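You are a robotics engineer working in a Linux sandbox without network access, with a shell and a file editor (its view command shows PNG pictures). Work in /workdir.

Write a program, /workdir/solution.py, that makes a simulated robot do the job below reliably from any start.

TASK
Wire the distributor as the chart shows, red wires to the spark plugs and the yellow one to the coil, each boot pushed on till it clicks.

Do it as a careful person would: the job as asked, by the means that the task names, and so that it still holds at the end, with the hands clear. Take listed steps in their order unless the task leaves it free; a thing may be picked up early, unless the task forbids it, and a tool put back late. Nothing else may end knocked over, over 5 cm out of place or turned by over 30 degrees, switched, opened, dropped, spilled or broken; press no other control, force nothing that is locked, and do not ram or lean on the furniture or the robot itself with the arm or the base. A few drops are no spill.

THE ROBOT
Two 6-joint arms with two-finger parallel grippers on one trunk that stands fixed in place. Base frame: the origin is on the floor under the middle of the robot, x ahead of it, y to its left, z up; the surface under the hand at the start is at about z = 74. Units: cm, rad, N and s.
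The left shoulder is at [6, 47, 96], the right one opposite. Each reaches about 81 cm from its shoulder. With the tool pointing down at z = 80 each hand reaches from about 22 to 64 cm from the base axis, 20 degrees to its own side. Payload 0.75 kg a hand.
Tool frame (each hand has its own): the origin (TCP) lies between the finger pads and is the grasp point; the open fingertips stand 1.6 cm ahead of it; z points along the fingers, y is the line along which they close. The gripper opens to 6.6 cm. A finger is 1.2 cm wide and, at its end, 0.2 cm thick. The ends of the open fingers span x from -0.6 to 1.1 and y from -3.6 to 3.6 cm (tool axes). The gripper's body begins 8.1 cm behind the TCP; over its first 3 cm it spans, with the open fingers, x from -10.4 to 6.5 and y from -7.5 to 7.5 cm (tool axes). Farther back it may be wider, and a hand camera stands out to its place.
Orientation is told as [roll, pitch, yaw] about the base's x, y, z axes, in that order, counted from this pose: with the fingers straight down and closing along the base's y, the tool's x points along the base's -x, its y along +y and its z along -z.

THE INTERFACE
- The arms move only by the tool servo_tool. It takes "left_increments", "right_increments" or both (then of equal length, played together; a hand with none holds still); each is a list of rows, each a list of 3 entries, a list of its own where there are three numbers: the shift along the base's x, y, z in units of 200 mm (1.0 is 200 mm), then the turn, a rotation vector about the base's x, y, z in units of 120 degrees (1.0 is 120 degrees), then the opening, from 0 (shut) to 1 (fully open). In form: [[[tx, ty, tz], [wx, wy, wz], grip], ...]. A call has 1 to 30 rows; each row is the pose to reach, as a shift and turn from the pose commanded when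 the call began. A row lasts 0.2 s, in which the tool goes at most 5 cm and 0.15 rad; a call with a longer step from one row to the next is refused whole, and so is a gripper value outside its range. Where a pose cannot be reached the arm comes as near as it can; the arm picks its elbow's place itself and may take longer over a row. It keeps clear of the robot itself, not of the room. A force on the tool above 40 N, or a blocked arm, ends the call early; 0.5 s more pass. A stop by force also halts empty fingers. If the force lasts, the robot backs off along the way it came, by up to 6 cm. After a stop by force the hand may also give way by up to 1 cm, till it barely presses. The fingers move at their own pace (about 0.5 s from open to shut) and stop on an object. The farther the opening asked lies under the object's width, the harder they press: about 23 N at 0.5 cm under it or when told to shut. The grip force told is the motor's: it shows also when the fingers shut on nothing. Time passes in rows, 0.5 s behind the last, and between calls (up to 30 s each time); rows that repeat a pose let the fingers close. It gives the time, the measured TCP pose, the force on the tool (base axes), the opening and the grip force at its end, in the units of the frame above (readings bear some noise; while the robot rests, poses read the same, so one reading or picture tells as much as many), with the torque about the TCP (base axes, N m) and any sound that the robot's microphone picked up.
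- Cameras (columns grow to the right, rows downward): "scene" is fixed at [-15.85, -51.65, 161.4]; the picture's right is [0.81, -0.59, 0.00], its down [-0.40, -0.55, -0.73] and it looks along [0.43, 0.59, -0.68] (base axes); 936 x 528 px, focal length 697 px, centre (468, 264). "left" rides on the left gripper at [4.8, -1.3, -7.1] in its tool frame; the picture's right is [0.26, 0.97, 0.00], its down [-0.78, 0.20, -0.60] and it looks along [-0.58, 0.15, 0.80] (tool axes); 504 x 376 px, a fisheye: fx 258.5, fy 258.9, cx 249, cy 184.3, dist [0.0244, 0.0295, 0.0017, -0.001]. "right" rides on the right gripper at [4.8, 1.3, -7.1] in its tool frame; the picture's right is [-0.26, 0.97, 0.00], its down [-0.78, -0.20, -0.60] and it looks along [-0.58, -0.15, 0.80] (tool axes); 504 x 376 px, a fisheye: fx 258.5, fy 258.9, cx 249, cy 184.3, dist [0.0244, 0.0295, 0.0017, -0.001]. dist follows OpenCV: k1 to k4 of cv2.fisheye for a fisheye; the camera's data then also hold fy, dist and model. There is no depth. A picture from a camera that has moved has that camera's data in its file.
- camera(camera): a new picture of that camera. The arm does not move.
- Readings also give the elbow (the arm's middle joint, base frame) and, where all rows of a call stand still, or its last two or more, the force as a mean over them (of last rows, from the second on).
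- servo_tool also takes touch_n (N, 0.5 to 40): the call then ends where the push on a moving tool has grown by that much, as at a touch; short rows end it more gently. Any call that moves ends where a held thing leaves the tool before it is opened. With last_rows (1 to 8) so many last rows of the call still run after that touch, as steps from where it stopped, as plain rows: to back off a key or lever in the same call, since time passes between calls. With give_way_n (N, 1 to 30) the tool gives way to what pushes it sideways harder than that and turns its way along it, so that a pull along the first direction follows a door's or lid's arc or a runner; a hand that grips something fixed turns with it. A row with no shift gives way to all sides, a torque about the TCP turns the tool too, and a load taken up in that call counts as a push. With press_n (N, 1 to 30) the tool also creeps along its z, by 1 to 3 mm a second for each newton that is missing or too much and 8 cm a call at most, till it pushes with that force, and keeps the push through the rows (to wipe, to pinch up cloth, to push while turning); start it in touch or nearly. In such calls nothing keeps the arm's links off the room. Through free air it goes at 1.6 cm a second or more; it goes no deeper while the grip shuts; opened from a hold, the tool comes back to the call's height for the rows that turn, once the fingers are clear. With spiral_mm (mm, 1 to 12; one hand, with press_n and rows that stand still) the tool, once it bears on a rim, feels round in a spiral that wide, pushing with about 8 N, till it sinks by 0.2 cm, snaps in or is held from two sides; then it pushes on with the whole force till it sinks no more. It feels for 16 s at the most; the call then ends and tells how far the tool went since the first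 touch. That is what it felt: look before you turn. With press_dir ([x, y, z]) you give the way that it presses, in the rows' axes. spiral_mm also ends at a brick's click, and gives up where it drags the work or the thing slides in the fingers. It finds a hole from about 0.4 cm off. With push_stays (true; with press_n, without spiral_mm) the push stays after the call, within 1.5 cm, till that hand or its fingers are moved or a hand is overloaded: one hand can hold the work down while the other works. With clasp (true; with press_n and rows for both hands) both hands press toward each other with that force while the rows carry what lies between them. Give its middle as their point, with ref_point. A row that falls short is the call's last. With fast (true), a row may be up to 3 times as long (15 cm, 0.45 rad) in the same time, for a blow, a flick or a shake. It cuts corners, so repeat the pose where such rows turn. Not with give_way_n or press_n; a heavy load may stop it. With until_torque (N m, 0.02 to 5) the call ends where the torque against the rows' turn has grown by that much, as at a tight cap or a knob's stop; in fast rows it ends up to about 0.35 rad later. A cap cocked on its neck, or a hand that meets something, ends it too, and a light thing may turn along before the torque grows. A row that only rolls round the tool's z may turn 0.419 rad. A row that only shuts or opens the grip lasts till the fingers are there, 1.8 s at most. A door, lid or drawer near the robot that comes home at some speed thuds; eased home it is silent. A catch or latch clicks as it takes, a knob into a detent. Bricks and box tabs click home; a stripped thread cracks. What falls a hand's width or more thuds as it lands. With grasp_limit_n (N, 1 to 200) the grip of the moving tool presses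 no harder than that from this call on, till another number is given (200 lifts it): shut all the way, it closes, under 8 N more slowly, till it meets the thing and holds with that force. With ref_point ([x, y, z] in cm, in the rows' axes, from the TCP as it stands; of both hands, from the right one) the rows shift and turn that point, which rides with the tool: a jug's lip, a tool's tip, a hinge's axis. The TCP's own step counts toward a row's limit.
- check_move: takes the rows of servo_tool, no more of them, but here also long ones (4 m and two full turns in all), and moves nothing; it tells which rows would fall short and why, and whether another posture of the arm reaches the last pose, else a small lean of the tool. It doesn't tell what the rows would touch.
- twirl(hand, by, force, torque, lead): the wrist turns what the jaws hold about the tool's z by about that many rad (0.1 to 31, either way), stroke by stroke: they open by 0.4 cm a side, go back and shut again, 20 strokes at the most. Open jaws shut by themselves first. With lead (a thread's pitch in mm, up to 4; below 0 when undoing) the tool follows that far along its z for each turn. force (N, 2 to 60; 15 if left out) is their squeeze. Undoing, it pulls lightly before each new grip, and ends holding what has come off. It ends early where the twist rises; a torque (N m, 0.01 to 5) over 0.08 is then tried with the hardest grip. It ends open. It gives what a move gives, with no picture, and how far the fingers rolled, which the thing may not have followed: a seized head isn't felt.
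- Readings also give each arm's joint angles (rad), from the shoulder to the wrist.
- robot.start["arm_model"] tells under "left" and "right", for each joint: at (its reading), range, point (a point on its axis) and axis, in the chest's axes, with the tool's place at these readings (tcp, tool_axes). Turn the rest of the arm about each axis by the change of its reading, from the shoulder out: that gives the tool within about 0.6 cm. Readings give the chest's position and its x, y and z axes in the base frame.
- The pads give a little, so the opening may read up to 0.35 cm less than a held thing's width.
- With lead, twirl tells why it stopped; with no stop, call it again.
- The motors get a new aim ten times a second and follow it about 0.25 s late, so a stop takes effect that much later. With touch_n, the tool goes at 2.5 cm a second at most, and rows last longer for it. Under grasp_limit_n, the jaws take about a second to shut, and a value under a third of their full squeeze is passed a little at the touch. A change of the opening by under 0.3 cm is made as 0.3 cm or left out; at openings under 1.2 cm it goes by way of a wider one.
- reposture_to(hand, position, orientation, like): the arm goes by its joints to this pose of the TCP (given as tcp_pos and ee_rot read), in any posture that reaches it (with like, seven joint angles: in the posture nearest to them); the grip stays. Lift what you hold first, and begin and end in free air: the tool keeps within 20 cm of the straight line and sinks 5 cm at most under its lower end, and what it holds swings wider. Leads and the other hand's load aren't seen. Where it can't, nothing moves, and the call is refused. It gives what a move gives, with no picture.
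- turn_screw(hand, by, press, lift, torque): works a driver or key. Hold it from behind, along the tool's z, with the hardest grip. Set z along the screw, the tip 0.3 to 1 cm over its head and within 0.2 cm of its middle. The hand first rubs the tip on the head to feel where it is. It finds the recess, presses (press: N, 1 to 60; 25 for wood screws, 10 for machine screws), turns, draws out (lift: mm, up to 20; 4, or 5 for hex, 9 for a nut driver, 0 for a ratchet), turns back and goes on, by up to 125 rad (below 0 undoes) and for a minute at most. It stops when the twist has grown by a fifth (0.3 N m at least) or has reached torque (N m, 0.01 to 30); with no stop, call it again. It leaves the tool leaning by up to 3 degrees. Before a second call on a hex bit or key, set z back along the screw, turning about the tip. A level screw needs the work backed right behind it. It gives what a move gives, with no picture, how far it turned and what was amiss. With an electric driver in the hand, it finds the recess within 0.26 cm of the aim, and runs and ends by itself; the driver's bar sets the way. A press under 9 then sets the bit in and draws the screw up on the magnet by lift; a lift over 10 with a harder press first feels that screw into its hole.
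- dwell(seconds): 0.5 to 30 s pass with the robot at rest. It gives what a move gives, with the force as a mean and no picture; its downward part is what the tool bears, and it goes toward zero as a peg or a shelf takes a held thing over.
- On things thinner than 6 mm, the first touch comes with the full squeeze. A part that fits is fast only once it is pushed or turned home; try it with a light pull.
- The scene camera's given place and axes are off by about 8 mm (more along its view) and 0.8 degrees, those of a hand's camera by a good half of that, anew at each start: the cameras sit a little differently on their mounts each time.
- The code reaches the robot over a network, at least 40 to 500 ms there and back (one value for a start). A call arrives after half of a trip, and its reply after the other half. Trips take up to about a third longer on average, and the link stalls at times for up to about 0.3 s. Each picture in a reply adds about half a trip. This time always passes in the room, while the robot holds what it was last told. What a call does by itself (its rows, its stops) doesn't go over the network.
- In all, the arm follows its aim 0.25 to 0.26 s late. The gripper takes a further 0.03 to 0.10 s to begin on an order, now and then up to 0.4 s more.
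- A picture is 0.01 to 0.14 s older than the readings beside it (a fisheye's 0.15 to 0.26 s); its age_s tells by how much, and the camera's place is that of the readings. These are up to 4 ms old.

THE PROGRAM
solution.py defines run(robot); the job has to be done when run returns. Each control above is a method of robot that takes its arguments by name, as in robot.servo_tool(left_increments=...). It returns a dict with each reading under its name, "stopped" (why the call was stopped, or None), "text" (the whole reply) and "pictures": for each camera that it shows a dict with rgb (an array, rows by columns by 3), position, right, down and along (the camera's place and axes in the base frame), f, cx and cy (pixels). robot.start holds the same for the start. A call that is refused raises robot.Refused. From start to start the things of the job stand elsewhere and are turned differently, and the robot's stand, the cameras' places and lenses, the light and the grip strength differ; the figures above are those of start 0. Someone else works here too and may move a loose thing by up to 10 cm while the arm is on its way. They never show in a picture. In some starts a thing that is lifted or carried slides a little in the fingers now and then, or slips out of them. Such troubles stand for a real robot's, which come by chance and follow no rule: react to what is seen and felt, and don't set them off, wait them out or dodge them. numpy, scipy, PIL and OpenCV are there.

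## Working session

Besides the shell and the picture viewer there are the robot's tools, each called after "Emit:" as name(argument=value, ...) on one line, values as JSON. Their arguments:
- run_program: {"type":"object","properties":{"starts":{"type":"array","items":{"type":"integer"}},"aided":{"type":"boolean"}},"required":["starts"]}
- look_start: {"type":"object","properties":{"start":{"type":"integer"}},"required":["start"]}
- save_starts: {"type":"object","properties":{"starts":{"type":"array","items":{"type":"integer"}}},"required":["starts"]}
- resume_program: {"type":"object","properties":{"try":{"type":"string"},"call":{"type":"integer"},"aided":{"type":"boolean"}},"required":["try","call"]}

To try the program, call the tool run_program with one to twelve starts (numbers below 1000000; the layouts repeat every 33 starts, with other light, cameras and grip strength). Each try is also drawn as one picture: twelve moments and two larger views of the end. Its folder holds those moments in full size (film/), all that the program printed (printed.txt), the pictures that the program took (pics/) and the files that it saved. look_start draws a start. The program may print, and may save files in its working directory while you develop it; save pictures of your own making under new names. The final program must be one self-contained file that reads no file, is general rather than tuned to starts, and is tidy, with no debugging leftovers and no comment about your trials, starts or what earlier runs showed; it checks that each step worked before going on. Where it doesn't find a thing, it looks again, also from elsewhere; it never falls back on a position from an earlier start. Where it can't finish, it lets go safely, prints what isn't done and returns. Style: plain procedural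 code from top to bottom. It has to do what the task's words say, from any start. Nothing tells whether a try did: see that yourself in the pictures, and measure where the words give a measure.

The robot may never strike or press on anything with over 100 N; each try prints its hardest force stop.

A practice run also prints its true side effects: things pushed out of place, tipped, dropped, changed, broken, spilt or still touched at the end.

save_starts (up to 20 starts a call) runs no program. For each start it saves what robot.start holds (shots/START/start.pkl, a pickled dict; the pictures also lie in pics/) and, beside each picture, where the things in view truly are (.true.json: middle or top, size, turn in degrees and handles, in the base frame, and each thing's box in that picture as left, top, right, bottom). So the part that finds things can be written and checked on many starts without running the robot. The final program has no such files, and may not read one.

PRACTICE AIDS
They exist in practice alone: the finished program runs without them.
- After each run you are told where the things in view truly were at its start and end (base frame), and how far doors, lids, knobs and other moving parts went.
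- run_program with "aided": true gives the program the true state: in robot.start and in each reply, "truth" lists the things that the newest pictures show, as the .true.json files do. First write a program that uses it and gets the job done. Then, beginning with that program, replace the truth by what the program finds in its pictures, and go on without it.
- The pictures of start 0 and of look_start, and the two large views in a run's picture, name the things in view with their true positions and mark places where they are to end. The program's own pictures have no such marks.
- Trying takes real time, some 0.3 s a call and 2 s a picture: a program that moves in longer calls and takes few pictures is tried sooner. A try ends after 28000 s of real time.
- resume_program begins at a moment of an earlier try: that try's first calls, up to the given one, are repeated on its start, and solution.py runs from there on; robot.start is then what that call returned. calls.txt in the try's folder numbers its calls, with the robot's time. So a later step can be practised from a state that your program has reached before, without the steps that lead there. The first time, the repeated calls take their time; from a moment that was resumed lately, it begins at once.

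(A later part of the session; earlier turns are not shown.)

```bash
cd /workdir && cat src/p1.py src/p2.py
```

```text
"""Wires the distributor: four red plug wires and the yellow coil wire.

A wire is picked off the table by one boot, which is pushed onto its tower.
The other boot then hangs in the air; it is taken there and pushed onto its
spark plug or the coil.  The outline of the engine in the hand cameras
calibrates the arms and guides each boot onto its post.

Units are cm and rad.  A pose is a 4 x 4 matrix.  A boot's frame has its origin
in the mouth, z toward the cable and x to the side to which the cable falls.
The engine's frame has its origin on the table under the distributor, x toward
the plugs and y toward plug 1.
"""
from itertools import product

import cv2
import numpy as np
from scipy.spatial.transform import Rotation

cv2.setNumThreads(1)

# The wiring chart: colour, tower, where that wire goes, and on which side to look for a wire first.
WIRES = [("red", "tower 3", "plug 3", "left"), ("red", "tower 4", "plug 4", "right"),
         ("yellow", "centre tower", "coil", "right"), ("red", "tower 2", "plug 2", "left"),
         ("red", "tower 1", "plug 1", "left")]

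# ------------------------------------------------------------------ geometry

UP = np.array([0.0, 0.0, 1.0])


def length(v):
    return np.linalg.norm(v, axis=-1)


def unit(v):
    return v / (length(v)[..., None] + 1e-12)


def wrap(angle):
    return (angle + np.pi) % (2 * np.pi) - np.pi


def heading_of(v):
    return np.arctan2(v[..., 1], v[..., 0])


def level(angle):
    return np.stack([np.cos(angle), np.sin(angle), 0 * angle], -1)


def about(axis, angle):
    """Rotation matrices about the x, y or z axis (0, 1, 2)."""
    j, k = (axis + 1) % 3, (axis + 2) % 3
    R = np.zeros(np.shape(angle) + (3, 3))
    R[..., axis, axis] = 1
    R[..., j, j] = R[..., k, k] = np.cos(angle)
    R[..., k, j] = np.sin(angle)
    R[..., j, k] = -np.sin(angle)
    return R


def pose(R, p):
    T = np.zeros(np.broadcast_shapes(np.shape(R)[:-2], np.shape(p)[:-1]) + (4, 4))
    T[..., :3, :3], T[..., :3, 3], T[..., 3, 3] = R, p, 1
    return T


def shift(v):
    return pose(np.eye(3), v)


def invert(T):
    return np.linalg.inv(T)


def place(T, points):
    return points @ np.swapaxes(T[..., :3, :3], -1, -2) + T[..., None, :3, 3]


def nudge(v):
    """The pose for a rotation vector followed by a shift (six numbers)."""
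    v = np.array(v, float)
    return pose(Rotation.from_rotvec(v[..., :3]).as_matrix(), v[..., 3:])


def nudge_of(T):
    return np.concatenate([Rotation.from_matrix(T[..., :3, :3]).as_rotvec(), T[..., :3, 3]], -1)


def boot_pose(middle, axis, bow=(0.36, 0.48, 0.8)):
    axis = unit(axis)
    side = unit(np.cross(axis, bow))
    return pose(np.stack([np.cross(side, axis), side, axis], -1), middle - BOOT_LENGTH / 2 * axis)


def middle_of(boot):
    return boot[..., :3, 3] + BOOT_LENGTH / 2 * boot[..., :3, 2]


def tool_axes(heading, pitch):
    """Fingers swung from straight down toward the heading, the camera below them."""
    return about(2, np.asarray(heading)) @ about(1, np.pi - np.asarray(pitch))


# ---------------------------------------------------------------------- arms

HANDS = ("left", "right")
SIDE = {"left": 1, "right": -1}
JOINTS = [0, 1, 3, 4, 5, 6]
SENSE = {"left": np.array([-1, 1, 1, -1, 1, -1]), "right": np.ones(6)}
UPPER_ARM, FOREARM, HAND, ARM_BEND = 30.585, 30.0, 19.98, 0.1961
JOINT_LOW = np.array([-2.0, -1.6, 0.42, -2.9, 0.2, -2.95])
JOINT_HIGH = np.array([2.0, 1.16, 2.95, 2.9, 2.12, 2.95])
STIFFNESS = 100 * np.array([200, 200, 300, 150, 150, 150])  # N cm/rad
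FRICTION = 1e-3 * np.array([2.1, 5.7, 5.8, 0.9, 3.0, 2.2])
SAG = 1e-3 * np.array([0, 0.48, 0.19, 0.78, 0.38, 0])  # for each cm of lever
LOAD_FRICTION = 1e-3 * np.array([0, 0.27, 0.02, 0.28, 0.03, 0])


def forward(arm, joints):
    a = np.moveaxis(joints, -1, 0)
    upper = about(2, a[0]) @ about(1, a[1] + ARM_BEND)
    fore = about(2, a[0]) @ about(1, a[1] + a[2])
    R = fore @ about(2, a[3]) @ about(1, a[4]) @ about(2, a[5])
    return pose(R, arm["shoulder"] + UPPER_ARM * upper[..., 2] + FOREARM * fore[..., 2] + HAND * R[..., 2])


def inverse(arm, T):
    """Joint angles with the elbow up and the wrist bent forward."""
    wrist = T[..., :3, 3] - HAND * T[..., :3, 2] - arm["shoulder"]
    out, far, azimuth = length(wrist[..., :2]), length(wrist), heading_of(wrist)
    cosine = (UPPER_ARM ** 2 + far ** 2 - FOREARM ** 2) / (2 * UPPER_ARM * far)
    upper = np.arctan2(out, wrist[..., 2]) - np.arccos(np.clip(cosine, -1, 1))
    fore = np.arctan2(out - UPPER_ARM * np.sin(upper), wrist[..., 2] - UPPER_ARM * np.cos(upper))
    W = about(1, -fore) @ about(2, -azimuth) @ T[..., :3, :3]
    return np.stack([azimuth, upper - ARM_BEND, fore - upper + ARM_BEND, heading_of(W[..., 2]),
                     np.arccos(np.clip(W[..., 2, 2], -1, 1)), np.arctan2(W[..., 2, 1], -W[..., 2, 0])], -1)


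def joint_room(joints):
    return np.minimum(joints - JOINT_LOW, JOINT_HIGH - joints).min(-1)


def levers(arm, joints, depth):
    """How fast a point on the tool's axis rises as each joint turns."""
    heights = (forward(arm, joints + 1e-4 * np.eye(7, 6)) @ [0, 0, depth, 1])[:, 2]
    return (heights[:6] - heights[6]) / 1e-4


def slack(arm, joints):
    """Where weight and friction leave each joint against its command, going forward and going back."""
    lever = levers(arm, joints, -HAND / 2)
    return -SAG * lever + np.outer([-1, 1], FRICTION + LOAD_FRICTION * np.abs(lever))


# -------------------------------------------------------------------- shapes

TABLE = 74.0
FINGER = np.array([(-7.0, 2.8, 3.4), (-4.0, 2.05, 2.1), (-1.0, 1.3, 1.0), (1.6, 0.6, 0.25)])  # z, half width, thickness
BOOT_LENGTH = 4.2
BOOT_PROFILE = [(0.0, 0.8), (0.12, 0.9), (2.8, 0.88), (3.5, 0.56), (BOOT_LENGTH, 0.47)]
POSTS = {
    "tower 1": (-2.6, 2.6, 10.8), "tower 2": (-2.6, -2.6, 10.8),
    "tower 3": (2.6, 2.6, 10.8), "tower 4": (2.6, -2.6, 10.8),
    "centre tower": (0.0, 0.0, 12.0), "coil": (-0.5, -12.5, 11.75),
    "plug 1": (11.18, 12.0, 9.4), "plug 2": (11.18, 4.0, 9.4),
    "plug 3": (11.18, -4.0, 9.4), "plug 4": (11.18, -12.0, 9.4),
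}
# log brightness, log red/green and log blue/green of each material; then their spreads
LOOKS = {
    "none": (0, 0, 0, 9, 9, 9),
    "table": (0, 0, 0, 0.5, 0.1, 0.1),
    "wood": (-0.1, 0.27, -0.4, 0.5, 0.1, 0.17),
    "metal": (0, 0.02, -0.03, 0.6, 0.1, 0.12),
    "black": (-1.4, 0, 0, 0.45, 0.18, 0.18),
    "blue": (-0.3, -0.5, 0.5, 0.5, 0.22, 0.2),
    "white": (0.45, 0.02, -0.06, 0.35, 0.1, 0.12),
    "maroon": (-0.5, 0.65, -0.1, 0.5, 0.25, 0.13),
    "brass": (0, 0.22, -0.8, 0.6, 0.17, 0.4),
    "steel": (-0.1, 0, 0, 0.6, 0.13, 0.15),
    "rubber": (-0.3, 0.7, -0.7, 0.8, 0.7, 0.7),
}
MATERIALS = list(LOOKS)
LOOK = np.array(list(LOOKS.values()), np.float32)


def shape_of(cones, boxes=()):
    """Cones are (start, end, radius, radius, material), boxes (low, high, material)."""
    start, end, r0, r1 = (np.array([c[k] for c in cones], float) for k in range(4))
    low, high = (np.array([b[k] for b in boxes], float).reshape(-1, 3) for k in range(2))
    return {"start": start, "axis": unit(end - start), "long": length(end - start), "r0": r0, "r1": r1,
            "low": low, "high": high,
            "material": np.array([MATERIALS.index(part[-1]) for part in [*cones, *boxes]])}


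def column(x, y, profile, material):
    return [((x, y, z0), (x, y, z1), r0, r1, material) for (z0, r0), (z1, r1) in zip(profile, profile[1:])]


def peg(x, y, z0, z1, radius, material):
    return column(x, y, [(z0, radius), (z1, radius)], material)


def engine_shape():
    boxes = [((-6.15, -17.87, 0), (21.34, 17.87, 1.95), "wood"),
             ((8.37, -16.6, 1.95), (20.83, 16.6, 7.83), "metal"),
             ((14.64, -16.25, 7.83), (20.55, 16.25, 8.42), "black"),
             ((15.95, -14.72, 8.42), (19.37, 14.72, 11.9), "blue"),
             ((14.95, -14.72, 8.72), (20.37, 14.72, 10.9), "blue"),
             ((15.95, -15.72, 8.72), (19.37, 15.72, 10.9), "blue"),
             ((-4.28, -0.1, 10.04), (-2.65, 1.53, 10.06), "white")]
    cones = [((0, 5.85, 5.1), (0, 7.0, 5.1), 1.71, 1.71, "brass")]
    for x, y in ((15.95, -14.72), (19.37, 14.72)):
        cones += [((x, -14.72, 10.9), (x, 14.72, 10.9), 1, 1, "blue"),
                  ((15.95, y, 10.9), (19.37, y, 10.9), 1, 1, "blue")]
        cones += peg(x, y, 8.72, 10.9, 1, "blue") + peg(x, -y, 8.72, 10.9, 1, "blue")
    cones += peg(17.7, 8.03, 11.9, 12.63, 1.57, "black")
    cones += column(0, 0, [(1.95, 2), (5, 2), (5.01, 3.3), (7, 4.8)], "steel")
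    cones += column(0, 0, [(7, 4.95), (7.8, 4.98), (10.04, 4.62)], "maroon")
    cones += peg(-0.5, -12.5, 1.95, 9.93, 2.66, "black") + peg(-0.5, -12.5, 2.93, 4.8, 2.76, "steel")
    cones += peg(-0.5, -12.5, 9.93, 10.35, 2.46, "maroon")
    for name, (x, y, z) in POSTS.items():
        plug = name.startswith("plug")
        cones += peg(x, y, 7.83, z, 0.81, "steel") if plug else peg(x, y, 10.04, z, 0.87, "maroon")
        cones += column(x, y, [(z, 0.52), (z + 1.05, 0.52), (z + 1.48, 0.27)], "white" if plug else "maroon")
        cones += peg(x, y, z + 1.48, z + 2, 0.27, "brass")
        if plug:
            boxes.append(((9.23, y + 1.55, 7.83), (11.36, y + 3.69, 7.85), "white"))
            cones.append(((8.34, y, 4.62), (8.37, y, 4.62), 1.46, 1.46, "black"))
    return shape_of(cones, boxes)


ENGINE = engine_shape()
BOOT = shape_of(column(0, 0, BOOT_PROFILE, "rubber"))


def cast(shape, eye, rays):
    """Distance and material of what each ray meets first."""
    w = eye - shape["start"]
    wz, dz, dw = (w * shape["axis"]).sum(1), rays @ shape["axis"].T, rays @ w.T
    slope = (shape["r1"] - shape["r0"]) / shape["long"]
    radius, w2 = shape["r0"] + slope * wz, (w * w).sum(1)
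    a, b, c = 1 - dz * dz * (1 + slope * slope), dw - dz * (wz + slope * radius), w2 - wz * wz - radius * radius
    with np.errstate(all="ignore"):
        t = (-b - np.sqrt(b * b - a * c)) / a
        z = wz + t * dz
        hits = np.where((z >= 0) & (z <= shape["long"]) & (t > 0), t, np.inf)
        for z, r in ((0, shape["r0"]), (shape["long"], shape["r1"])):
            t = (z - wz) / dz
            hits = np.where((t > 0) & (t < hits) & (w2 + 2 * t * dw + t * t - z * z < r * r), t, hits)
        t0, t1 = (shape["low"] - eye) / rays[:, None], (shape["high"] - eye) / rays[:, None]
        enter, leave = np.minimum(t0, t1).max(2), np.maximum(t0, t1).min(2)
        hits = np.c_[hits, np.where((enter < leave) & (enter > 0), enter, np.inf)]
        far, material = hits.min(1), shape["material"][hits.argmin(1)]
        t = -eye[2] / rays[:, 2]
        ground = eye + rays * t[:, None]
    table = (shape is ENGINE) & (t > 0) & (np.abs(ground[:, 0] - 9) < 18) & (np.abs(ground[:, 1]) < 30)
    return np.where(np.isinf(far) & table, t, far), np.where(np.isinf(far), table, material)


def outline(shape, eye, spacing):
    """Points and tangents on all edges and contours, an angle of `spacing` apart."""
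    points, tangents = [], []

    def spread(size, where):
        n = int(np.clip(round(size / length(where - eye) / spacing), 1, 60))
        return (np.arange(n)[:, None] + 0.5) / n

    def line(p, q):
        t = spread(length(q - p), (p + q) / 2)
        points.append(p + t * (q - p))
        tangents.append(unit(q - p) + 0 * t)

    for start, axis, long, r0, r1 in zip(*(shape[k] for k in ("start", "axis", "long", "r0", "r1"))):
        along = (eye - start) @ axis
        out = eye - start - along * axis
        e1 = unit(out)
        e2 = np.cross(axis, e1)
        c = np.clip((r0 + (r1 - r0) / long * along) / length(out), -1, 1)
        for sign in (-1, 1):
            normal = c * e1 + sign * np.sqrt(1 - c * c) * e2
            line(start + r0 * normal, start + long * axis + r1 * normal)
        for z, r in ((0, r0), (long, r1)):
            t = 2 * np.pi * spread(2 * np.pi * r, start)
            points.append(start + z * axis + r * (np.cos(t) * e1 + np.sin(t) * e2))
            tangents.append(np.cos(t) * e2 - np.sin(t) * e1)
    for low, high in zip(shape["low"], shape["high"]):
        for k, along in enumerate(np.eye(3)):
            for corner in ((0, 0, 0), (0, 0, 1), (0, 1, 0), (0, 1, 1)):
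                p = np.where(np.roll(corner, k), high, low)
                line(p, p + along * (high - low))
    return np.vstack(points), np.vstack(tangents)


# ------------------------------------------------------------------ pictures

COLOUR_BLEED = 0.2  # pixels by which a boot seems wider than it is


def project(view, X):
    """Pixels of points in the camera's frame."""
    r = length(X[..., :2]) + 1e-9
    if view.get("model") == "fisheye":
        angle = np.arctan2(r, X[..., 2])
        scale = angle * np.polyval([*view["dist"][::-1], 1], np.minimum(angle, 1.5) ** 2) / r
    else:
        scale = 1 / np.maximum(X[..., 2], 1e-3)
    return X[..., :2] * scale[..., None] * [view["f"], view.get("fy", view["f"])] + [view["cx"], view["cy"]]


def sight(view, pixels):
    """Unit rays through pixels, in the camera's frame."""
    xy = (pixels - np.array([view["cx"], view["cy"]])) / [view["f"], view.get("fy", view["f"])]
    r = length(xy)
    angle = np.arctan(r)
    if view.get("model") == "fisheye":
        angles = np.linspace(0, 1.4, 600)
        angle = np.interp(r, angles * np.polyval([*view["dist"][::-1], 1], angles ** 2), angles)
    return np.concatenate([unit(xy) * np.sin(angle)[..., None], np.cos(angle)[..., None]], -1)


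def inside(view, pixels, margin=0):
    """Whether pixels lie in the picture and not behind the fingers."""
    within = ((pixels >= margin) & (pixels <= np.array(view["rgb"].shape[1::-1]) - 1 - margin)).all(-1)
    return within & (sample(view["fingers"], pixels) == 0)


def sample(image, pixels):
    flat = pixels.reshape(-1, pixels.shape[-2], 2).astype(np.float32)
    values = cv2.remap(image, flat, None, cv2.INTER_LINEAR, borderMode=cv2.BORDER_REPLICATE)
    return values.reshape(pixels.shape[:-1] + image.shape[2:])


def develop(picture):
    """Adds a white-balanced copy and the images that tell the materials apart."""
    view = dict(picture)
    smooth = cv2.GaussianBlur(view["rgb"].astype(np.float32), (0, 0), 0.6)
    some = smooth[::3, ::3].reshape(-1, 3)
    grey = some[(some.max(1) < 1.3 * some.min(1)) & (some.min(1) > 60) & (some.max(1) < 245)]
    if len(grey) < 50:
        grey = np.full((1, 3), 140, np.float32)
    red, green, blue = cv2.split(smooth / np.median(grey / grey.mean(1, keepdims=True), 0) + 8)
    look = np.log(cv2.merge([(red + green + blue) / 3 / float(np.median(grey) + 8), red / green, blue / green]))
    view.update(smooth=smooth, look=look, fingers=np.zeros(red.shape, np.uint8))
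    view["red"] = np.log(red / np.maximum(green, blue)) + np.minimum(look[..., 2] + 0.25, 0)
    washed_out = np.clip(smooth[..., 1] / 30 - 4.6, 1.7, 3.2)
    view["yellow"] = np.minimum(washed_out * (-look[..., 2] - 1.5 * np.abs(look[..., 1] - 0.03)), 1.3)
    view["reported"] = pose(Rotation.from_matrix(np.transpose([view[k] for k in ("right", "down", "along")]))
                            .as_matrix(), view["position"])
    return view


def visible_edges(shape, view, T):
    """The points where materials meet, for a shape at pose T in the camera's frame."""
    eye = invert(T)[:3, 3]
    points, tangents = outline(shape, eye, (4 if shape is ENGINE else 1.5) / view["f"])
    X = place(T, points)
    pixels = project(view, X)
    along = project(view, place(T, points + 0.01 * tangents)) - pixels
    normals = unit(along[:, ::-1] * [1, -1])
    keep = np.flatnonzero((unit(X)[:, 2] > 0.3) & inside(view, pixels, 4)
                          & (length(along) * length(X) > 0.002 * view["f"]))

    def beside(step):
        return cast(shape, eye, sight(view, pixels[keep] + step * normals[keep]) @ T[:3, :3])

    (far_a, a), (far_b, b) = beside(-0.15), beside(0.15)
    seen = (a != b) & (np.minimum(far_a, far_b) > length(X[keep]) - 0.3)
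    keep, a, b = keep[seen], a[seen], b[seen]
    wide = (beside(-1.6)[1] == a) & (beside(1.6)[1] == b)
    keep, a, b = keep[wide], a[wide], b[wide]
    flip = np.where(a < b, -1, 1)[:, None]
    return points[keep], normals[keep] * flip, np.maximum(a, b), np.minimum(a, b)


def match_edges(view, edges, T, reach, colour):
    """The real edge along each normal, within `reach` pixels, and how sure it is."""
    points, normals, a, b = edges
    pixels = project(view, place(T, points))
    steps = np.arange(-reach - 2.5, reach + 2.6, 0.5)
    lines = pixels[:, None] + steps[:, None] * normals[:, None]
    if colour:
        hue = sample(view[colour], lines)
        inner, outer = hue[:, 2:-8], hue[:, 8:-2]
        fit = np.clip((inner - 0.4) / 0.3, 0, 1) * np.clip((inner - outer - 0.08) / 0.3, 0, 1)
    else:
        look = sample(view["look"], lines)
        inner, outer = look[:, 2:-8], look[:, 8:-2]

        def like(values, material):
            return np.exp(-0.12 * (((values - LOOK[material, None, :3]) / LOOK[material, None, 3:]) ** 2).sum(-1))

        right, swapped = like(inner, a) * like(outer, b), like(inner, b) * like(outer, a)
        fit = right * right / (right + swapped + 1e-9) * np.clip(length((outer - inner) * [2, 3, 3]), 0, 1)
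    values = sample(view["smooth"], lines)
    slope = length(values[:, 6:-4] - values[:, 4:-6])
    fit *= np.clip(slope / 10, 0, 1)
    fit[:, 1:-1] *= (slope[:, 1:-1] >= slope[:, :-2]) & (slope[:, 1:-1] > slope[:, 2:])
    steps = steps[5:-5]
    i, j = np.arange(len(points)), 1 + (fit * np.exp(-0.5 * (steps / reach) ** 2))[:, 1:-1].argmax(1)
    before, peak, after = slope[i, j - 1], slope[i, j], slope[i, j + 1]
    offset = steps[j] + 0.5 * np.clip(0.5 * (before - after) / np.minimum(before - 2 * peak + after, -1e-6), -0.5, 0.5)
    offset -= COLOUR_BLEED if colour else 0
    return pixels + offset[:, None] * normals, np.where(fit[i, j] > 0.12, fit[i, j], 0)


def edge_slopes(view, points, normals, T):
    """Pixels of the points, and how each moves along its normal when the shape is nudged."""
    pixels = project(view, place(T, points))
    moved = project(view, place(T, points[None] + 1e-3 * np.eye(3)[:, None]))
    gradient = ((moved - pixels) * normals).sum(-1).T / 1e-3
    return pixels, np.c_[np.cross(points, gradient), gradient]


def align(shape, views, poses, prior, reaches, colour=None, start=np.zeros(6)):
    """Fits a shape to the edges in some views, given its pose in each camera's frame.

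    Returns the nudge to it, that nudge's covariance, and for each view how many
    of its edge points were met and how many were looked for.
    """
    weight, change = np.linalg.inv(prior), np.array(start, float)
    edges, traced = None, None
    for reach in reaches:
        if traced is None or length((change - traced) * [10, 10, 10, 1, 1, 1]) > 0.25:
            edges, traced = [visible_edges(shape, v, T @ nudge(change)) for v, T in zip(views, poses)], change
        seen = [k for k, e in enumerate(edges) if len(e[0]) > 5]
        found = {k: match_edges(views[k], edges[k], poses[k] @ nudge(change), reach, colour) for k in seen}
        met = np.zeros(len(views), int)
        for scale in reach * np.array([0.6, 0.6, 0.3, 0.3, 0.3]):
            H, pull = weight.copy(), -weight @ change
            for k, (goals, sure) in found.items():
                points, normals = edges[k][:2]
                pixels, J = edge_slopes(views[k], place(nudge(change), points), normals, poses[k])
                miss = ((goals - pixels) * normals).sum(1)
                w = sure / (1 + (miss / scale) ** 2) ** 2 / (3 * max(scale, 0.5) ** 2)
                H, pull = H + (J.T * w) @ J, pull + (J.T * w) @ miss
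                met[k] = np.sum((sure > 0) & (np.abs(miss) < 1))
            change = nudge_of(nudge(np.linalg.solve(H, pull)) @ nudge(change))
    return change, np.linalg.inv(H), met, np.array([len(e[0]) for e in edges])


# --------------------------------------------------------------- calibration

# The unknowns: the engine's x, y, z and turn; for each arm its fixed and its wandering
# joint errors and the seat of its camera; the seat of the scene camera.
AT = {"engine": slice(0, 4), "scene": slice(40, 46),
      "left": slice(4, 10), "left drift": slice(10, 16), "left camera": slice(16, 22),
      "right": slice(22, 28), "right drift": slice(28, 34), "right camera": slice(34, 40)}
DRIFT = np.array([0.0015, 0.003, 0.003, 0.004, 0.004, 0.004])
ARM_DOUBT = np.r_[0.02, 0.02, 0.02, 0.035, 0.035, 0.035, DRIFT, 0.009, 0.009, 0.009, 0.35, 0.35, 0.55]
DOUBT = np.r_[2, 2, 0.1, 0.04, ARM_DOUBT, ARM_DOUBT, 0.016, 0.016, 0.016, 0.7, 0.7, 1.2]
SHOWY = [MATERIALS.index(name) for name in ("metal", "wood", "black", "blue", "maroon")]


def engine_pose(values):
    return pose(about(2, values[..., 3]), values[..., :3])


def post_pose(job, post):
    return engine_pose(job["values"]) @ shift(POSTS[post])


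def joint_error(values, hand):
    return values[..., AT[hand]] + values[..., AT[hand + " drift"]]


def camera_mount(job, hand, values):
    return job[hand]["mount"] @ nudge(values[..., AT[hand + " camera"]])


def camera_pose(job, view, values):
    name = view["camera"]
    if name == "scene":
        return view["reported"] @ nudge(values[..., AT[name]])
    return forward(job[name], view["joints"] + joint_error(values, name)) @ camera_mount(job, name, values)


def colour_agreement(view, usual, poses, blur):
    """How well the engine's colours suit the picture at poses near the usual one."""
    eye = invert(usual)[:3, 3]
    rays = unit(np.random.default_rng(0).uniform([-9, -21, 0], [24, 21, 13], (2500, 3)) - eye)
    far, material = cast(ENGINE, eye, rays)
    material[np.isin(material, [MATERIALS.index(name) for name in ("table", "white", "steel")])] = SHOWY[0]
    chosen = np.concatenate([np.flatnonzero(material == m)[:n] for m, n in zip(SHOWY, (60, 60, 20, 90, 60))])
    points = (eye + rays[chosen] * far[chosen, None]).astype(np.float32)
    like = {m: np.exp(-0.5 * (((view["look"] - LOOK[m, :3]) / LOOK[m, 3:]) ** 2).sum(-1)) for m in SHOWY}
    total = sum(like.values()) + 1e-3
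    score = 0
    for m in set(material[chosen]):
        pixels = project(view, place(poses, points[material[chosen] == m]))
        values = sample(cv2.GaussianBlur(like[m] / total, (0, 0), blur), pixels)
        score = score + np.where(inside(view, pixels), values, 0.1).sum(-1)
    return score / max(len(chosen), 1) + np.zeros(len(poses))


def grid(*axes):
    return np.stack(np.meshgrid(*axes, indexing="ij"), -1).reshape(-1, len(axes))


def search_engine(job, view):
    """Finds the engine anywhere in front of the robot by its colours."""
    best, world = np.array([38, 6, TABLE, 0]), invert(camera_pose(job, view, job["values"]))
    for reach, step, blur in (((18, 24, 0.3), (2, 2, 0.15), 4), ((2.4, 2.4, 0.12), (0.6, 0.6, 0.03), 1.5)):
        x, y, turn = (np.arange(-r, r + 1e-6, s) for r, s in zip(reach, step))
        trials = best + grid(x, y, [0], turn)
        best = trials[colour_agreement(view, world @ engine_pose(best), world @ engine_pose(trials), blur).argmax()]
    job["values"][AT["engine"]] = best


def calibrate(job, view):
    """Tracks the engine in a view and corrects the unknowns by it (a Kalman step)."""
    trials = job["values"] + np.vstack([0 * DOUBT, 1e-4 * np.eye(len(DOUBT))])
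    poses = invert(camera_pose(job, view, trials)) @ engine_pose(trials)
    T, J = poses[0], nudge_of(invert(poses[0]) @ poses[1:]).T / 1e-4
    jitter = nudge_of(invert(T) @ nudge(1e-4 * np.eye(6)) @ T).T / 1e-4 * [0.001, 0.001, 0.001, 0.03, 0.03, 0.03]
    prior = J @ job["doubt"] @ J.T + jitter @ jitter.T
    points, normals = visible_edges(ENGINE, view, T)[:2]
    if len(points) < 150:
        return False
    slopes = edge_slopes(view, points, normals, T)[1]
    blur = np.percentile(np.sqrt(((slopes @ prior) * slopes).sum(1)), 80)
    start = np.zeros(6)
    if blur > 5:
        spin = np.linspace(-2.6, 2.6, 15) * blur / view["f"]
        turned = nudge(grid(spin, spin, [0], [0], [0], [0])) @ T
        start = nudge_of(invert(T) @ turned[colour_agreement(view, T, turned, 2).argmax()])
    reaches = [r for r in (10, 8, 5) if r < 3 * blur + 2] + [3, 2]
    change, left, met, sought = align(ENGINE, [view], [T], prior, reaches, start=start)
    weight = np.linalg.inv(prior)
    note("track", view["camera"], "blur %.1f" % blur, met, sought, "chi2 %.1f" % (change @ weight @ change))  # dev
    if met[0] < max(70, (0.4 if blur > 5 else 0.2) * sought[0]) or change @ weight @ change > 100:
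        return False
    gain = job["doubt"] @ J.T @ weight
    job["values"] = job["values"] + gain @ change
    job["doubt"] = job["doubt"] - gain @ (prior - left) @ gain.T
    return True


def let_drift(job, hand, travel):
    """The wandering part of the joint errors is forgotten as the joints travel."""
    keep = np.ones(len(DOUBT))
    keep[AT[hand + " drift"]] = np.exp(-travel / 0.6 - 0.02)
    job["values"] = job["values"] * keep
    job["doubt"] = job["doubt"] * np.outer(keep, keep) + np.diag((1 - keep ** 2) * DOUBT ** 2)


def view_of(job, camera, picture):
    view = develop(picture)
    view["camera"] = camera
    if camera in HANDS:
        arm = job[camera]
        view["joints"] = inverse(arm, view["reported"] @ invert(arm["mount"]))
        let_drift(job, camera, length(view["joints"] - arm["seen at"]))
        arm["seen at"] = view["joints"]
        to_camera = invert(camera_mount(job, camera, job["values"]))
        for side in (-1, 1):
            corners = [(0.2 + x * half, side * (arm["width"] / 2 + y * thick), z)
                       for z, half, thick in FINGER for x in (-1, 1) for y in (0, 1)]
            pixels = project(view, place(to_camera, np.array(corners)))
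            cv2.fillConvexPoly(view["fingers"], cv2.convexHull(pixels.astype(np.int32)), 1)
    return view


def new_job(robot):
    start = robot.start
    job = {"robot": robot, "values": 0 * DOUBT, "doubt": np.diag(DOUBT ** 2), "seated": {}, "pops": 0}
    for hand in HANDS:
        arm = {"shoulder": np.add(start["chest position"], start["arm_model"][hand]["point"][1]),
               "joints": SENSE[hand] * np.array(start[hand + "_joint angles"])[JOINTS],
               "grip": 1.0, "width": start[hand + "_width"]}
        arm["seen at"], arm["aim"] = arm["joints"], arm["joints"] - slack(arm, arm["joints"]).mean(0)
        arm["mount"] = invert(forward(arm, arm["joints"])) @ develop(start["pictures"][hand])["reported"]
        job[hand] = arm
    return job
```

```bash
cd /workdir && cat src/p3.py src/p4.py
```

```text
# ----------------------------------------------------------------- clearance

# Upright prisms: middle x and y, half sizes, rounding, height over the table.
FIXTURES = [(7.6, 0, 13.75, 17.9, 0, 1.95), (14.6, 0, 6.25, 16.6, 0, 7.85), (17.65, 0, 2.5, 15.7, 0.4, 11.9),
            (17.7, 8, 0, 0, 1.6, 12.65), (0, 0, 0, 0, 5, 10.05), (0, 6, 1.5, 0.8, 0.2, 6.8),
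            (-0.5, -12.5, 0, 0, 2.75, 10.35), (40, 32, 13, 32, 0, 29), (0, 90, 90, 30, 0, 90)]
ROBOT_STAND = [(-20, 0, 38, 80, 0, 10), (6, 47, 0, 0, 10.5, 16), (6, -47, 0, 0, 10.5, 16)]
FULL_WIDTH = 6.6
GRAZE = 0.3  # how much nearer the hand may come to the table than to other things
HANG = 23  # how far from its post a wire's free boot hangs
HANGING = np.array([(3, 7.5), (8, 7), (13, 5), (18, 1), (HANG, -4)])  # that cable: how far out, how far up


def prism_distance(points, prisms):
    prisms = np.array(prisms, np.float32)
    x, y, z = np.moveaxis(points.astype(np.float32), -1, 0)[..., None]
    dx, dy = np.abs(x - prisms[:, 0]) - prisms[:, 2], np.abs(y - prisms[:, 1]) - prisms[:, 3]
    side = np.hypot(np.maximum(dx, 0), np.maximum(dy, 0)) + np.minimum(np.maximum(dx, dy), 0) - prisms[:, 4]
    top = z - prisms[:, 5]
    return (np.hypot(np.maximum(side, 0), np.maximum(top, 0)) + np.minimum(np.maximum(side, top), 0)).min(-1)


def solids(job, without=None):
    """Prisms for the engine, the chart, the wall, the posts and the boots on them."""
    prisms = list(FIXTURES)
    for name, (x, y, z) in POSTS.items():
        if name in job["seated"] and name != without:
            prisms += [(x, y, 0, 0, 0.9, z + 3.3), (x, y, 0, 0, 0.45, z + 6)]
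        elif name != without:
            prisms += [(x, y, 0, 0, 0.87, z), (x, y, 0, 0, 0.45, z + 2)]
    return prisms


def cables(job, without=None):
    """Prisms under the arches that the cables of the seated boots make."""
    columns = [(0, 0, 0, 0)]
    for _, *ends, _ in WIRES:
        on = [post for post in ends if post in job["seated"] and without not in ends]
        if len(on) == 2:
            a, b = np.array([POSTS[post] for post in on])
            turn = np.linspace(0.4, np.pi - 0.4, 8)[:, None]
            rise = BOOT_LENGTH + (14.6 - length(b - a) / 3) * np.sin(turn) ** 0.6
            columns += list(np.c_[a + (b - a) * np.sin(turn / 2) ** 2 + rise * UP, 0.5 + np.sin(turn) ** 2])
        elif on:
            out = level(job["seated"][on[0]])
            columns += [(*(POSTS[on[0]] + far * out + rise * UP), 1) for far, rise in HANGING[:-1]]
    return [(x, y, 0, 0, radius, z) for x, y, z, radius in columns]


def dangling(boot):
    """Points of the cable that hangs from a boot in the air."""
    out = level(heading_of(boot[..., :3, 2] + 0.23 * boot[..., :3, 0]))[..., None, :]
    far, rise = HANGING.T[..., None]
    droop = 0.6 * far * np.arccos(np.clip(boot[..., 2, 2], -1, 1))[..., None, None]
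    return boot[..., None, :3, 3] + far * out + (rise - droop) * UP


def snag(job, boots):
    """How far the cable that dangles from a boot comes within 3 cm of something."""
    points = np.maximum(place(invert(engine_pose(job["values"])), dangling(boots)), [-99, -99, 0.5])
    return np.maximum(3 - prism_distance(points, solids(job) + cables(job)), 0).max(-1)


def hand_balls(hand, width, held=None):
    """Balls (x, y, z, radius) that cover the gripper and the boot that it holds."""
    balls = [(x, y, -9.8, 2.8) for x in (-1.7, 1.7) for y in (-6, -2, 2, 6)]
    balls += [(5.5, -1.5 * SIDE[hand], -8.1, 2.2), (-8.2, 0, -12.4, 4), (-3, 0, -14, 5), (0, 0, -20, 5.5)]
    for z in (1.4, 0.5, -0.8, -2.4, -4.2, -6.2):
        half, radius = np.interp(z, FINGER[:, 0], FINGER[:, 1]), np.interp(z, FINGER[:, 0], FINGER[:, 2]) / 2
        balls += [(0.2 + x * (half - radius), y * (width / 2 + radius), z, radius) for x in (-1, 1) for y in (-1, 1)]
    if held is not None:
        balls += [(*(held @ [0, 0, z, 1])[:3], 0.9) for z in (0.6, 2, 3.4)]
    return np.array(balls)


def clearance(job, poses, balls, prisms):
    """The gap between the hand at each pose and the prisms, the table or the robot's stand."""
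    to_engine, flat, gaps = invert(engine_pose(job["values"])), poses.reshape(-1, 4, 4), []
    for first in range(0, len(flat), 200):
        points = place(flat[first:first + 200], balls[:, :3])
        local = place(to_engine, points)
        gap = np.minimum(prism_distance(local, prisms), prism_distance(points - TABLE * UP, ROBOT_STAND))
        gaps.append((np.minimum(gap, local[..., 2] + GRAZE) - balls[:, 3]).min(-1))
    return np.concatenate(gaps).reshape(poses.shape[:-2])


# -------------------------------------------------------------------- motion

GAZE = 0.25


def tool_pose(job, hand, joints=None):
    """Where the tool truly is at these joint readings."""
    arm = job[hand]
    return forward(arm, (arm["joints"] if joints is None else joints) + joint_error(job["values"], hand))


def joints_for(job, hand, T):
    return inverse(job[hand], T) - joint_error(job["values"], hand)


def listen(job, reply):
    """Counts the pops of boots that come off."""
    job["pops"] += sum(line.count("pop") for line in reply["text"].splitlines() if line.startswith("heard"))
    return reply


def command(job, hand, aims, grip=None):
    """Sends commanded joint angles as rows; returns the reply, with whether they were all played."""
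    arm = job[hand]
    arm["grip"] = arm["grip"] if grip is None else grip
    origin, poses = forward(arm, arm["aim"]), forward(arm, np.array(aims))
    turns = Rotation.from_matrix(poses[:, :3, :3] @ origin[:3, :3].T).as_rotvec() / np.radians(120)
    steps = (poses[:, :3, 3] - origin[:3, 3]) / 20
    rows = [[step, turn, arm["grip"]] for step, turn in zip(steps.tolist(), turns.tolist())]
    reply = listen(job, job["robot"].servo_tool(**{hand + "_increments": rows}))
    R = Rotation.from_euler("xyz", reply[hand + "_ee_rot"]).as_matrix() * [-1, 1, -1]
    arm["joints"], arm["width"] = inverse(arm, pose(R, reply[hand + "_tcp_pos"])), reply[hand + "_width"]
    played = not reply["stopped"] and "out of reach" not in reply["text"]
    if played:
        arm["aim"] = aims[-1]
    elif "the commanded pose is now the measured one" in reply["text"]:
        arm["aim"] = arm["joints"]
    else:
        arm["aim"] = arm["joints"] - slack(arm, arm["joints"]).mean(0)
    note("  cmd", hand, len(rows), "t", reply["t"], "F", reply[hand + "_contact_force"], "w", arm["width"], reply["stopped"], "snap" * ("snap" in reply["text"]))  # dev
    return dict(reply, played=played)


def follow(job, hand, knots, grip=None, pace=1.0):
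    """Moves along straight lines in joint space, making up for friction; returns whether it came to the end."""
    arm = job[hand]
    knots = np.vstack([arm["joints"], knots])
    fine = np.linspace(0, len(knots) - 1, 20 * len(knots))
    path = np.transpose([np.interp(fine, np.arange(len(knots)), joint) for joint in knots.T])
    poses = forward(arm, path)
    steps = nudge_of(invert(poses[:-1]) @ poses[1:])
    rows = np.max([length(steps[:, :3]) / 0.1, length(steps[:, 3:]) / 3.2, length(np.diff(path, axis=0)) / 0.17], 0)
    rows = np.r_[0, np.cumsum(rows)] / pace
    ticks = np.arange(np.ceil(rows[-1] + min(3, 2.5 * np.sqrt(rows[-1])) + 0.01)) + 0.5
    done = np.r_[0, np.cumsum(np.minimum(np.minimum(ticks / 2, ticks[::-1] / 4), 1))]
    path = np.transpose([np.interp(done / done[-1] * rows[-1], rows, joint) for joint in path.T])
    aims, lag = [], arm["joints"] - arm["aim"]
    for before, joints in zip(path, path[1:]):
        lag = np.clip(lag - np.clip(25 * (joints - before), -0.02, 0.02), *slack(arm, joints))
        aims.append(joints - lag)
    aims += [aims[-1]] * (1 + (len(aims) > 6))
    for first in range(0, len(aims), 30):
        if not command(job, hand, aims[first:first + 30], grip)["played"]:
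            return False
    note("   miss", forward(arm, arm["joints"])[:3, 3] - forward(arm, knots[-1])[:3, 3], "mrad", np.round(1e3 * (arm["joints"] - knots[-1])), "moved", np.round(1e3 * (knots[-1] - knots[0])), "at", knots[-1])  # dev
    arm["aim"] = arm["aim"] + 0.5 * (arm["joints"] - knots[-1])
    return True


def slide(job, hand, goal, pace):
    """Moves the tool to a pose along a straight line; returns whether nothing held it up."""
    here = tool_pose(job, hand)
    step = nudge_of(invert(here) @ goal)
    parts = np.linspace(0, 1, 2 + int(length(step[3:]) / 1.5))[1:, None]
    played = follow(job, hand, joints_for(job, hand, here @ nudge(parts * step)), pace=pace)
    return played and length((tool_pose(job, hand) - goal)[:3, 3]) < 0.6


def travel(job, hand, goal, held=None, anchor=None):
    """Takes the open hand, or the boot that it holds, to a pose by a clear way: straight, or up and over.

    The anchor is the post on which the held boot's wire already sits.
    """
    arm = job[hand]
    here, lifts = tool_pose(job, hand), grid([0, 5, 11, 18], [0, 4, 10, 18], [0, 1])
    ends = np.stack([shift(lifts[:, :1] * UP) @ here, shift(lifts[:, 1:2] * UP) @ goal], 1)
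    knots = joints_for(job, hand, ends)
    middle = tool_pose(job, hand, knots.mean(1))
    middle[:, :3, 3] = ends[:, :, :3, 3].mean(1) + 3 * UP
    middle = np.where(lifts[:, 2:] > 0, joints_for(job, hand, middle), knots.mean(1))
    knots = np.stack(np.broadcast_arrays(arm["joints"], knots[:, 0], middle, knots[:, 1], joints_for(job, hand, goal)), 1)
    parts = np.linspace(0, 1, 8)[1:, None]
    paths = (knots[:, :-1, None] + parts * np.diff(knots, axis=1)[:, :, None]).reshape(len(knots), -1, 6)
    poses, balls = tool_pose(job, hand, paths), hand_balls(hand, FULL_WIDTH if held is None else 2, held)
    cost = length(np.diff(poses[..., :3, 3], axis=1)).sum(1) + 8 * length(np.diff(knots, axis=1)).sum(1)
    cost += 300 * np.maximum(-joint_room(paths[:, 7:]).min(1), 0)
    apart = [length(place(poses, balls[:, :3]) - place(end, balls[:, :3])).min(-1) for end in (here, goal)]
    for prisms, margin, weight in ((solids(job), 4, 1), (cables(job, anchor), 6, 0.5)):
        first, last = clearance(job, np.stack([here, goal]), balls, prisms)
        wanted = np.minimum(margin, np.minimum(first + 0.4 * apart[0], last + 0.4 * apart[1]))
        lack = np.maximum(wanted - clearance(job, poses, balls, prisms), 0)
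        cost += weight * (20 * lack.max(1) + 3 * (lack ** 2).sum(1))
    if anchor in job["seated"]:
        tail = [0, 0, BOOT_LENGTH + 2, 1]
        taut = length(poses @ held @ tail - post_pose(job, anchor) @ tail).max(1)
        cost += 10 * np.maximum(taut - 20, 0) ** 1.5
    elif held is not None:
        ends = dangling(poses @ held)[..., -1, :]
        cost += (snag(job, poses @ held)[:, 1:] * length(np.diff(ends, axis=1))).sum(1)
    note("  route", lifts[cost.argmin()], "cost %.0f cable lack %.1f" % (cost.min(), lack[cost.argmin()].max()))  # dev
    return follow(job, hand, knots[cost.argmin(), 1:], *((1.0, 1.0) if held is None else (0.0, 0.7)))


def look(job, camera):
    """A new view, with the camera's pose as the calibration has it."""
    view = view_of(job, camera, listen(job, job["robot"].camera(camera=camera))["pictures"][camera])
    view["tracked"] = calibrate(job, view)
    view["pose"] = camera_pose(job, view, job["values"])
    record(job, view)  # dev
    return view


def gazing(job, hand, target, distance, heading, pitch, spin=0.0):
    """Tool poses from which the camera sees a target ahead of the fingertips."""
    R = tool_axes(heading, pitch) @ about(2, np.asarray(spin)) @ about(1, np.asarray(GAZE))
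    eye = target - np.asarray(distance)[..., None] * tool_axes(heading, pitch)[..., 2]
    return pose(R, eye - R @ job[hand]["mount"][:3, 3])


# --------------------------------------------------------------------- boots

BOOT_RADIUS = 0.9
TILTS = np.radians([0, 22, 40, 56])
YELLOW_PARTS = np.array([(0, 6.4, 5.1), (-0.5, -12.5, 7.0)])  # the vacuum unit and the coil's label


def stencil(tilt):
    """Points just inside (weight > 0) and outside the silhouette of a boot tilted toward the eye."""
    canvas = np.zeros((81, 201), np.uint8)
    for z in np.arange(0, BOOT_LENGTH + 1.2, 0.05):
        radius = 20 * np.interp(z, *np.transpose(BOOT_PROFILE), right=0.3)
        middle = (round(100 + 20 * (z - BOOT_LENGTH / 2) * np.cos(tilt)), 40)
        cv2.ellipse(canvas, middle, (round(radius * np.sin(tilt)), round(radius)), 0, 0, 360, 1, -1)
    depth = cv2.distanceTransform(canvas, cv2.DIST_L2, 5) - cv2.distanceTransform(1 - canvas, cv2.DIST_L2, 5)
    cells = grid(np.arange(2, 200, 7), np.arange(4, 80, 6))
    points, depth = (cells - [100, 40]) / 20, depth[cells[:, 1], cells[:, 0]] / 20
    inner = depth > 0.12
    outer = (depth < -0.15) & (depth > -0.6) & (points[:, 0] < (BOOT_LENGTH / 2 + 0.8) * np.cos(tilt))
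    return points[inner | outer], (inner / inner.sum() - outer / outer.sum())[inner | outer]


STENCILS = [stencil(tilt) for tilt in TILTS]


def coverage(view, colour):
    """1 where the picture has a wire's colour, 0 where it has not."""
    return np.clip((view[colour] - 0.42) / 0.45, 0, 1)


def best_stencil(view, cover, ray, distance):
    """The silhouette that suits a blob best: its score, middle, direction and tilt."""
    right = unit(np.cross([0, 1, 0], ray))
    turn, offset, scale = grid(np.arange(0, 2 * np.pi, 0.2), [0, 0.45, 0.9, 1.35], [0.87, 1, 1.13]).T[..., None]
    along = np.cos(turn) * right + np.sin(turn) * np.cross(ray, right)
    axes = np.stack([along, np.cross(ray, along)], 1)
    best = (-1,)
    for tilt, (points, weights) in zip(TILTS, STENCILS):
        middles = scale * distance * ray + offset * np.cos(tilt) * along
        pixels = project(view, middles[:, None] + points @ axes)
        scores = np.where(inside(view, pixels), sample(cover, pixels), 0.5) @ weights
        if scores.max() > best[0]:
            best = scores.max(), middles[scores.argmax()], along[scores.argmax()], tilt
    return best


def fit_boot(view, colour, guess, turn=0.25, spread=0.5):
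    """Fits a boot to its edges, from a pose in the camera's frame; returns a sighting or None.

    A sighting has the boot's middle and axis as its state, and their covariance.
    """
    def slopes(T):
        return np.block([[np.cross(np.eye(3), middle_of(T) - T[:3, 3]).T @ T[:3, :3], T[:3, :3]],
                         [np.cross(np.eye(3), T[:3, 2]).T @ T[:3, :3], np.zeros((3, 3))]])

    distance, ray = length(middle_of(guess)), unit(middle_of(guess))
    pixel, deep = distance / view["f"], guess[:3, :3].T @ ray
    about_middle = np.eye(6)
    about_middle[3, 1], about_middle[4, 0] = -BOOT_LENGTH / 2, BOOT_LENGTH / 2
    prior = np.diag([turn, turn, 0.001, spread, spread, spread]) ** 2
    prior[3:, 3:] += np.outer(deep, deep) * (0.1 * spread * distance) ** 2
    reaches = [r for r in (14, 10, 7, 5) if r < spread / pixel] + [4, 3, 2, 2]
    change, doubt, met, sought = align(BOOT, [view], [guess], about_middle @ prior @ about_middle.T, reaches, colour)
    if met[0] < max(10, 0.4 * sought[0]):
        return None
    T, ray = view["pose"] @ guess @ nudge(change), view["pose"][:3, :3] @ ray
    doubt = slopes(T) @ doubt @ slopes(T).T + np.diag([0.1, 0.1, 0.1, 0.03, 0.03, 0.03]) ** 2
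    doubt += np.kron(np.diag([0.35 * pixel * distance, 0.1 + pixel]) ** 2, np.outer(ray, ray))
    return {"state": np.r_[middle_of(T), T[:3, 2]], "doubt": doubt, "fit": met[0] / sought[0],
            "view": view, "colour": colour}


def sightings(job, view, colour):
    """For each blob that looks like a boot, what it may be: tilted toward the eye or away."""
    cover = coverage(view, colour)
    depth = cv2.distanceTransform(np.uint8(cover > 0.6), cv2.DIST_L2, 5)
    depth[view["fingers"] > 0] = 0
    eye, found = view["pose"][:3, 3], []
    for _ in range(60):
        radius, pixel = depth.max(), np.array(np.unravel_index(depth.argmax(), depth.shape)[::-1])
        if radius < 4:
            break
        cv2.circle(depth, pixel.tolist(), int(2 * radius), 0, -1)
        rays = sight(view, pixel + radius * np.array([[0, 0], [1, 0], [0, 1]]))
        distance, way = BOOT_RADIUS / length(rays[1:] - rays[0]).mean(), view["pose"][:3, :3] @ rays[0]
        if (eye + 0.75 * distance * way)[2] < TABLE or not 6 < distance < 48:
            continue
        parts = place(engine_pose(job["values"]), YELLOW_PARTS) - eye
        if colour == "yellow" and length(np.cross(parts, way)).min() < 3.2:
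            continue
        score, middle, along, tilt = best_stencil(view, cover, rays[0], distance)
        if score < 0.68:
            continue
        axes = [np.cos(t) * along + np.sin(t) * rays[0] for t in (tilt + 0.1, -tilt - 0.1)]
        fits = [s for s in (fit_boot(view, colour, boot_pose(middle, axis)) for axis in axes) if s]
        fits = [dict(s, score=score) for s in fits if possible(job, s)]
        if fits and all(length(unit(fits[0]["state"][:3] - eye) - unit(other[0]["state"][:3] - eye)) * distance > 1
                        for other in found):
            found.append(sorted(fits, key=lambda s: -s["fit"]))
    return found


def possible(job, boot):
    """Whether a boot could be there: over the table and outside the engine."""
    middle, give = boot["state"][:3], 2.5 * np.sqrt(np.trace(boot["doubt"][:3, :3]))
    local = place(invert(engine_pose(job["values"])), middle[None])
    return middle[2] > TABLE + 0.9 - give and prism_distance(local, FIXTURES)[0] > 0.7 - min(give, 1)


def corrected(boot, rows, values, noise):
    """A sighting with a measurement of some rows of its state added, and that one's surprise."""
    miss, weight = values - boot["state"][rows], np.linalg.inv(boot["doubt"][np.ix_(rows, rows)] + noise)
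    gain = boot["doubt"][:, rows] @ weight
    doubt = boot["doubt"] - gain @ boot["doubt"][rows]
    return dict(boot, state=boot["state"] + gain @ miss, doubt=doubt), miss @ weight @ miss


def merged(new, old):
    noise = old["doubt"] + np.diag([0.25, 0.25, 0.25, 0.05, 0.05, 0.05]) ** 2
    return corrected(new, list(range(6)), old["state"], noise)


def laid_down(boot):
    """The sighting as a boot that lies on the table, and how surprising that is."""
    return corrected(boot, [2, 5], np.array([TABLE + BOOT_RADIUS, 0]), np.diag([0.3, 0.04]) ** 2)


def trace_cable(boot, reach):
    """Points of the cable that leaves a lying boot, as far as it can be followed."""
    view = boot["view"]
    cover, to_camera = np.clip(view[boot["colour"]], 0, 1), invert(view["pose"])
    point, heading = boot["state"][:3] + 2.3 * boot["state"][3:], heading_of(boot["state"][3:])
    points, bends = [point], np.linspace(-0.45, 0.45, 13)
    for step in range(reach):
        point = np.r_[point[:2], TABLE + max(0.35, 0.8 - 0.1 * step)]
        ahead = point + level(heading + bends)[:, None] * np.linspace(0.4, 2.4, 6)[:, None]
        scores = sample(cover, project(view, place(to_camera, ahead))).mean(1) - 0.3 * bends ** 2
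        if scores.max() < 0.25:
            break
        heading += bends[scores.argmax()]
        point = point + level(heading)
        points.append(point)
    return np.array(points)
```

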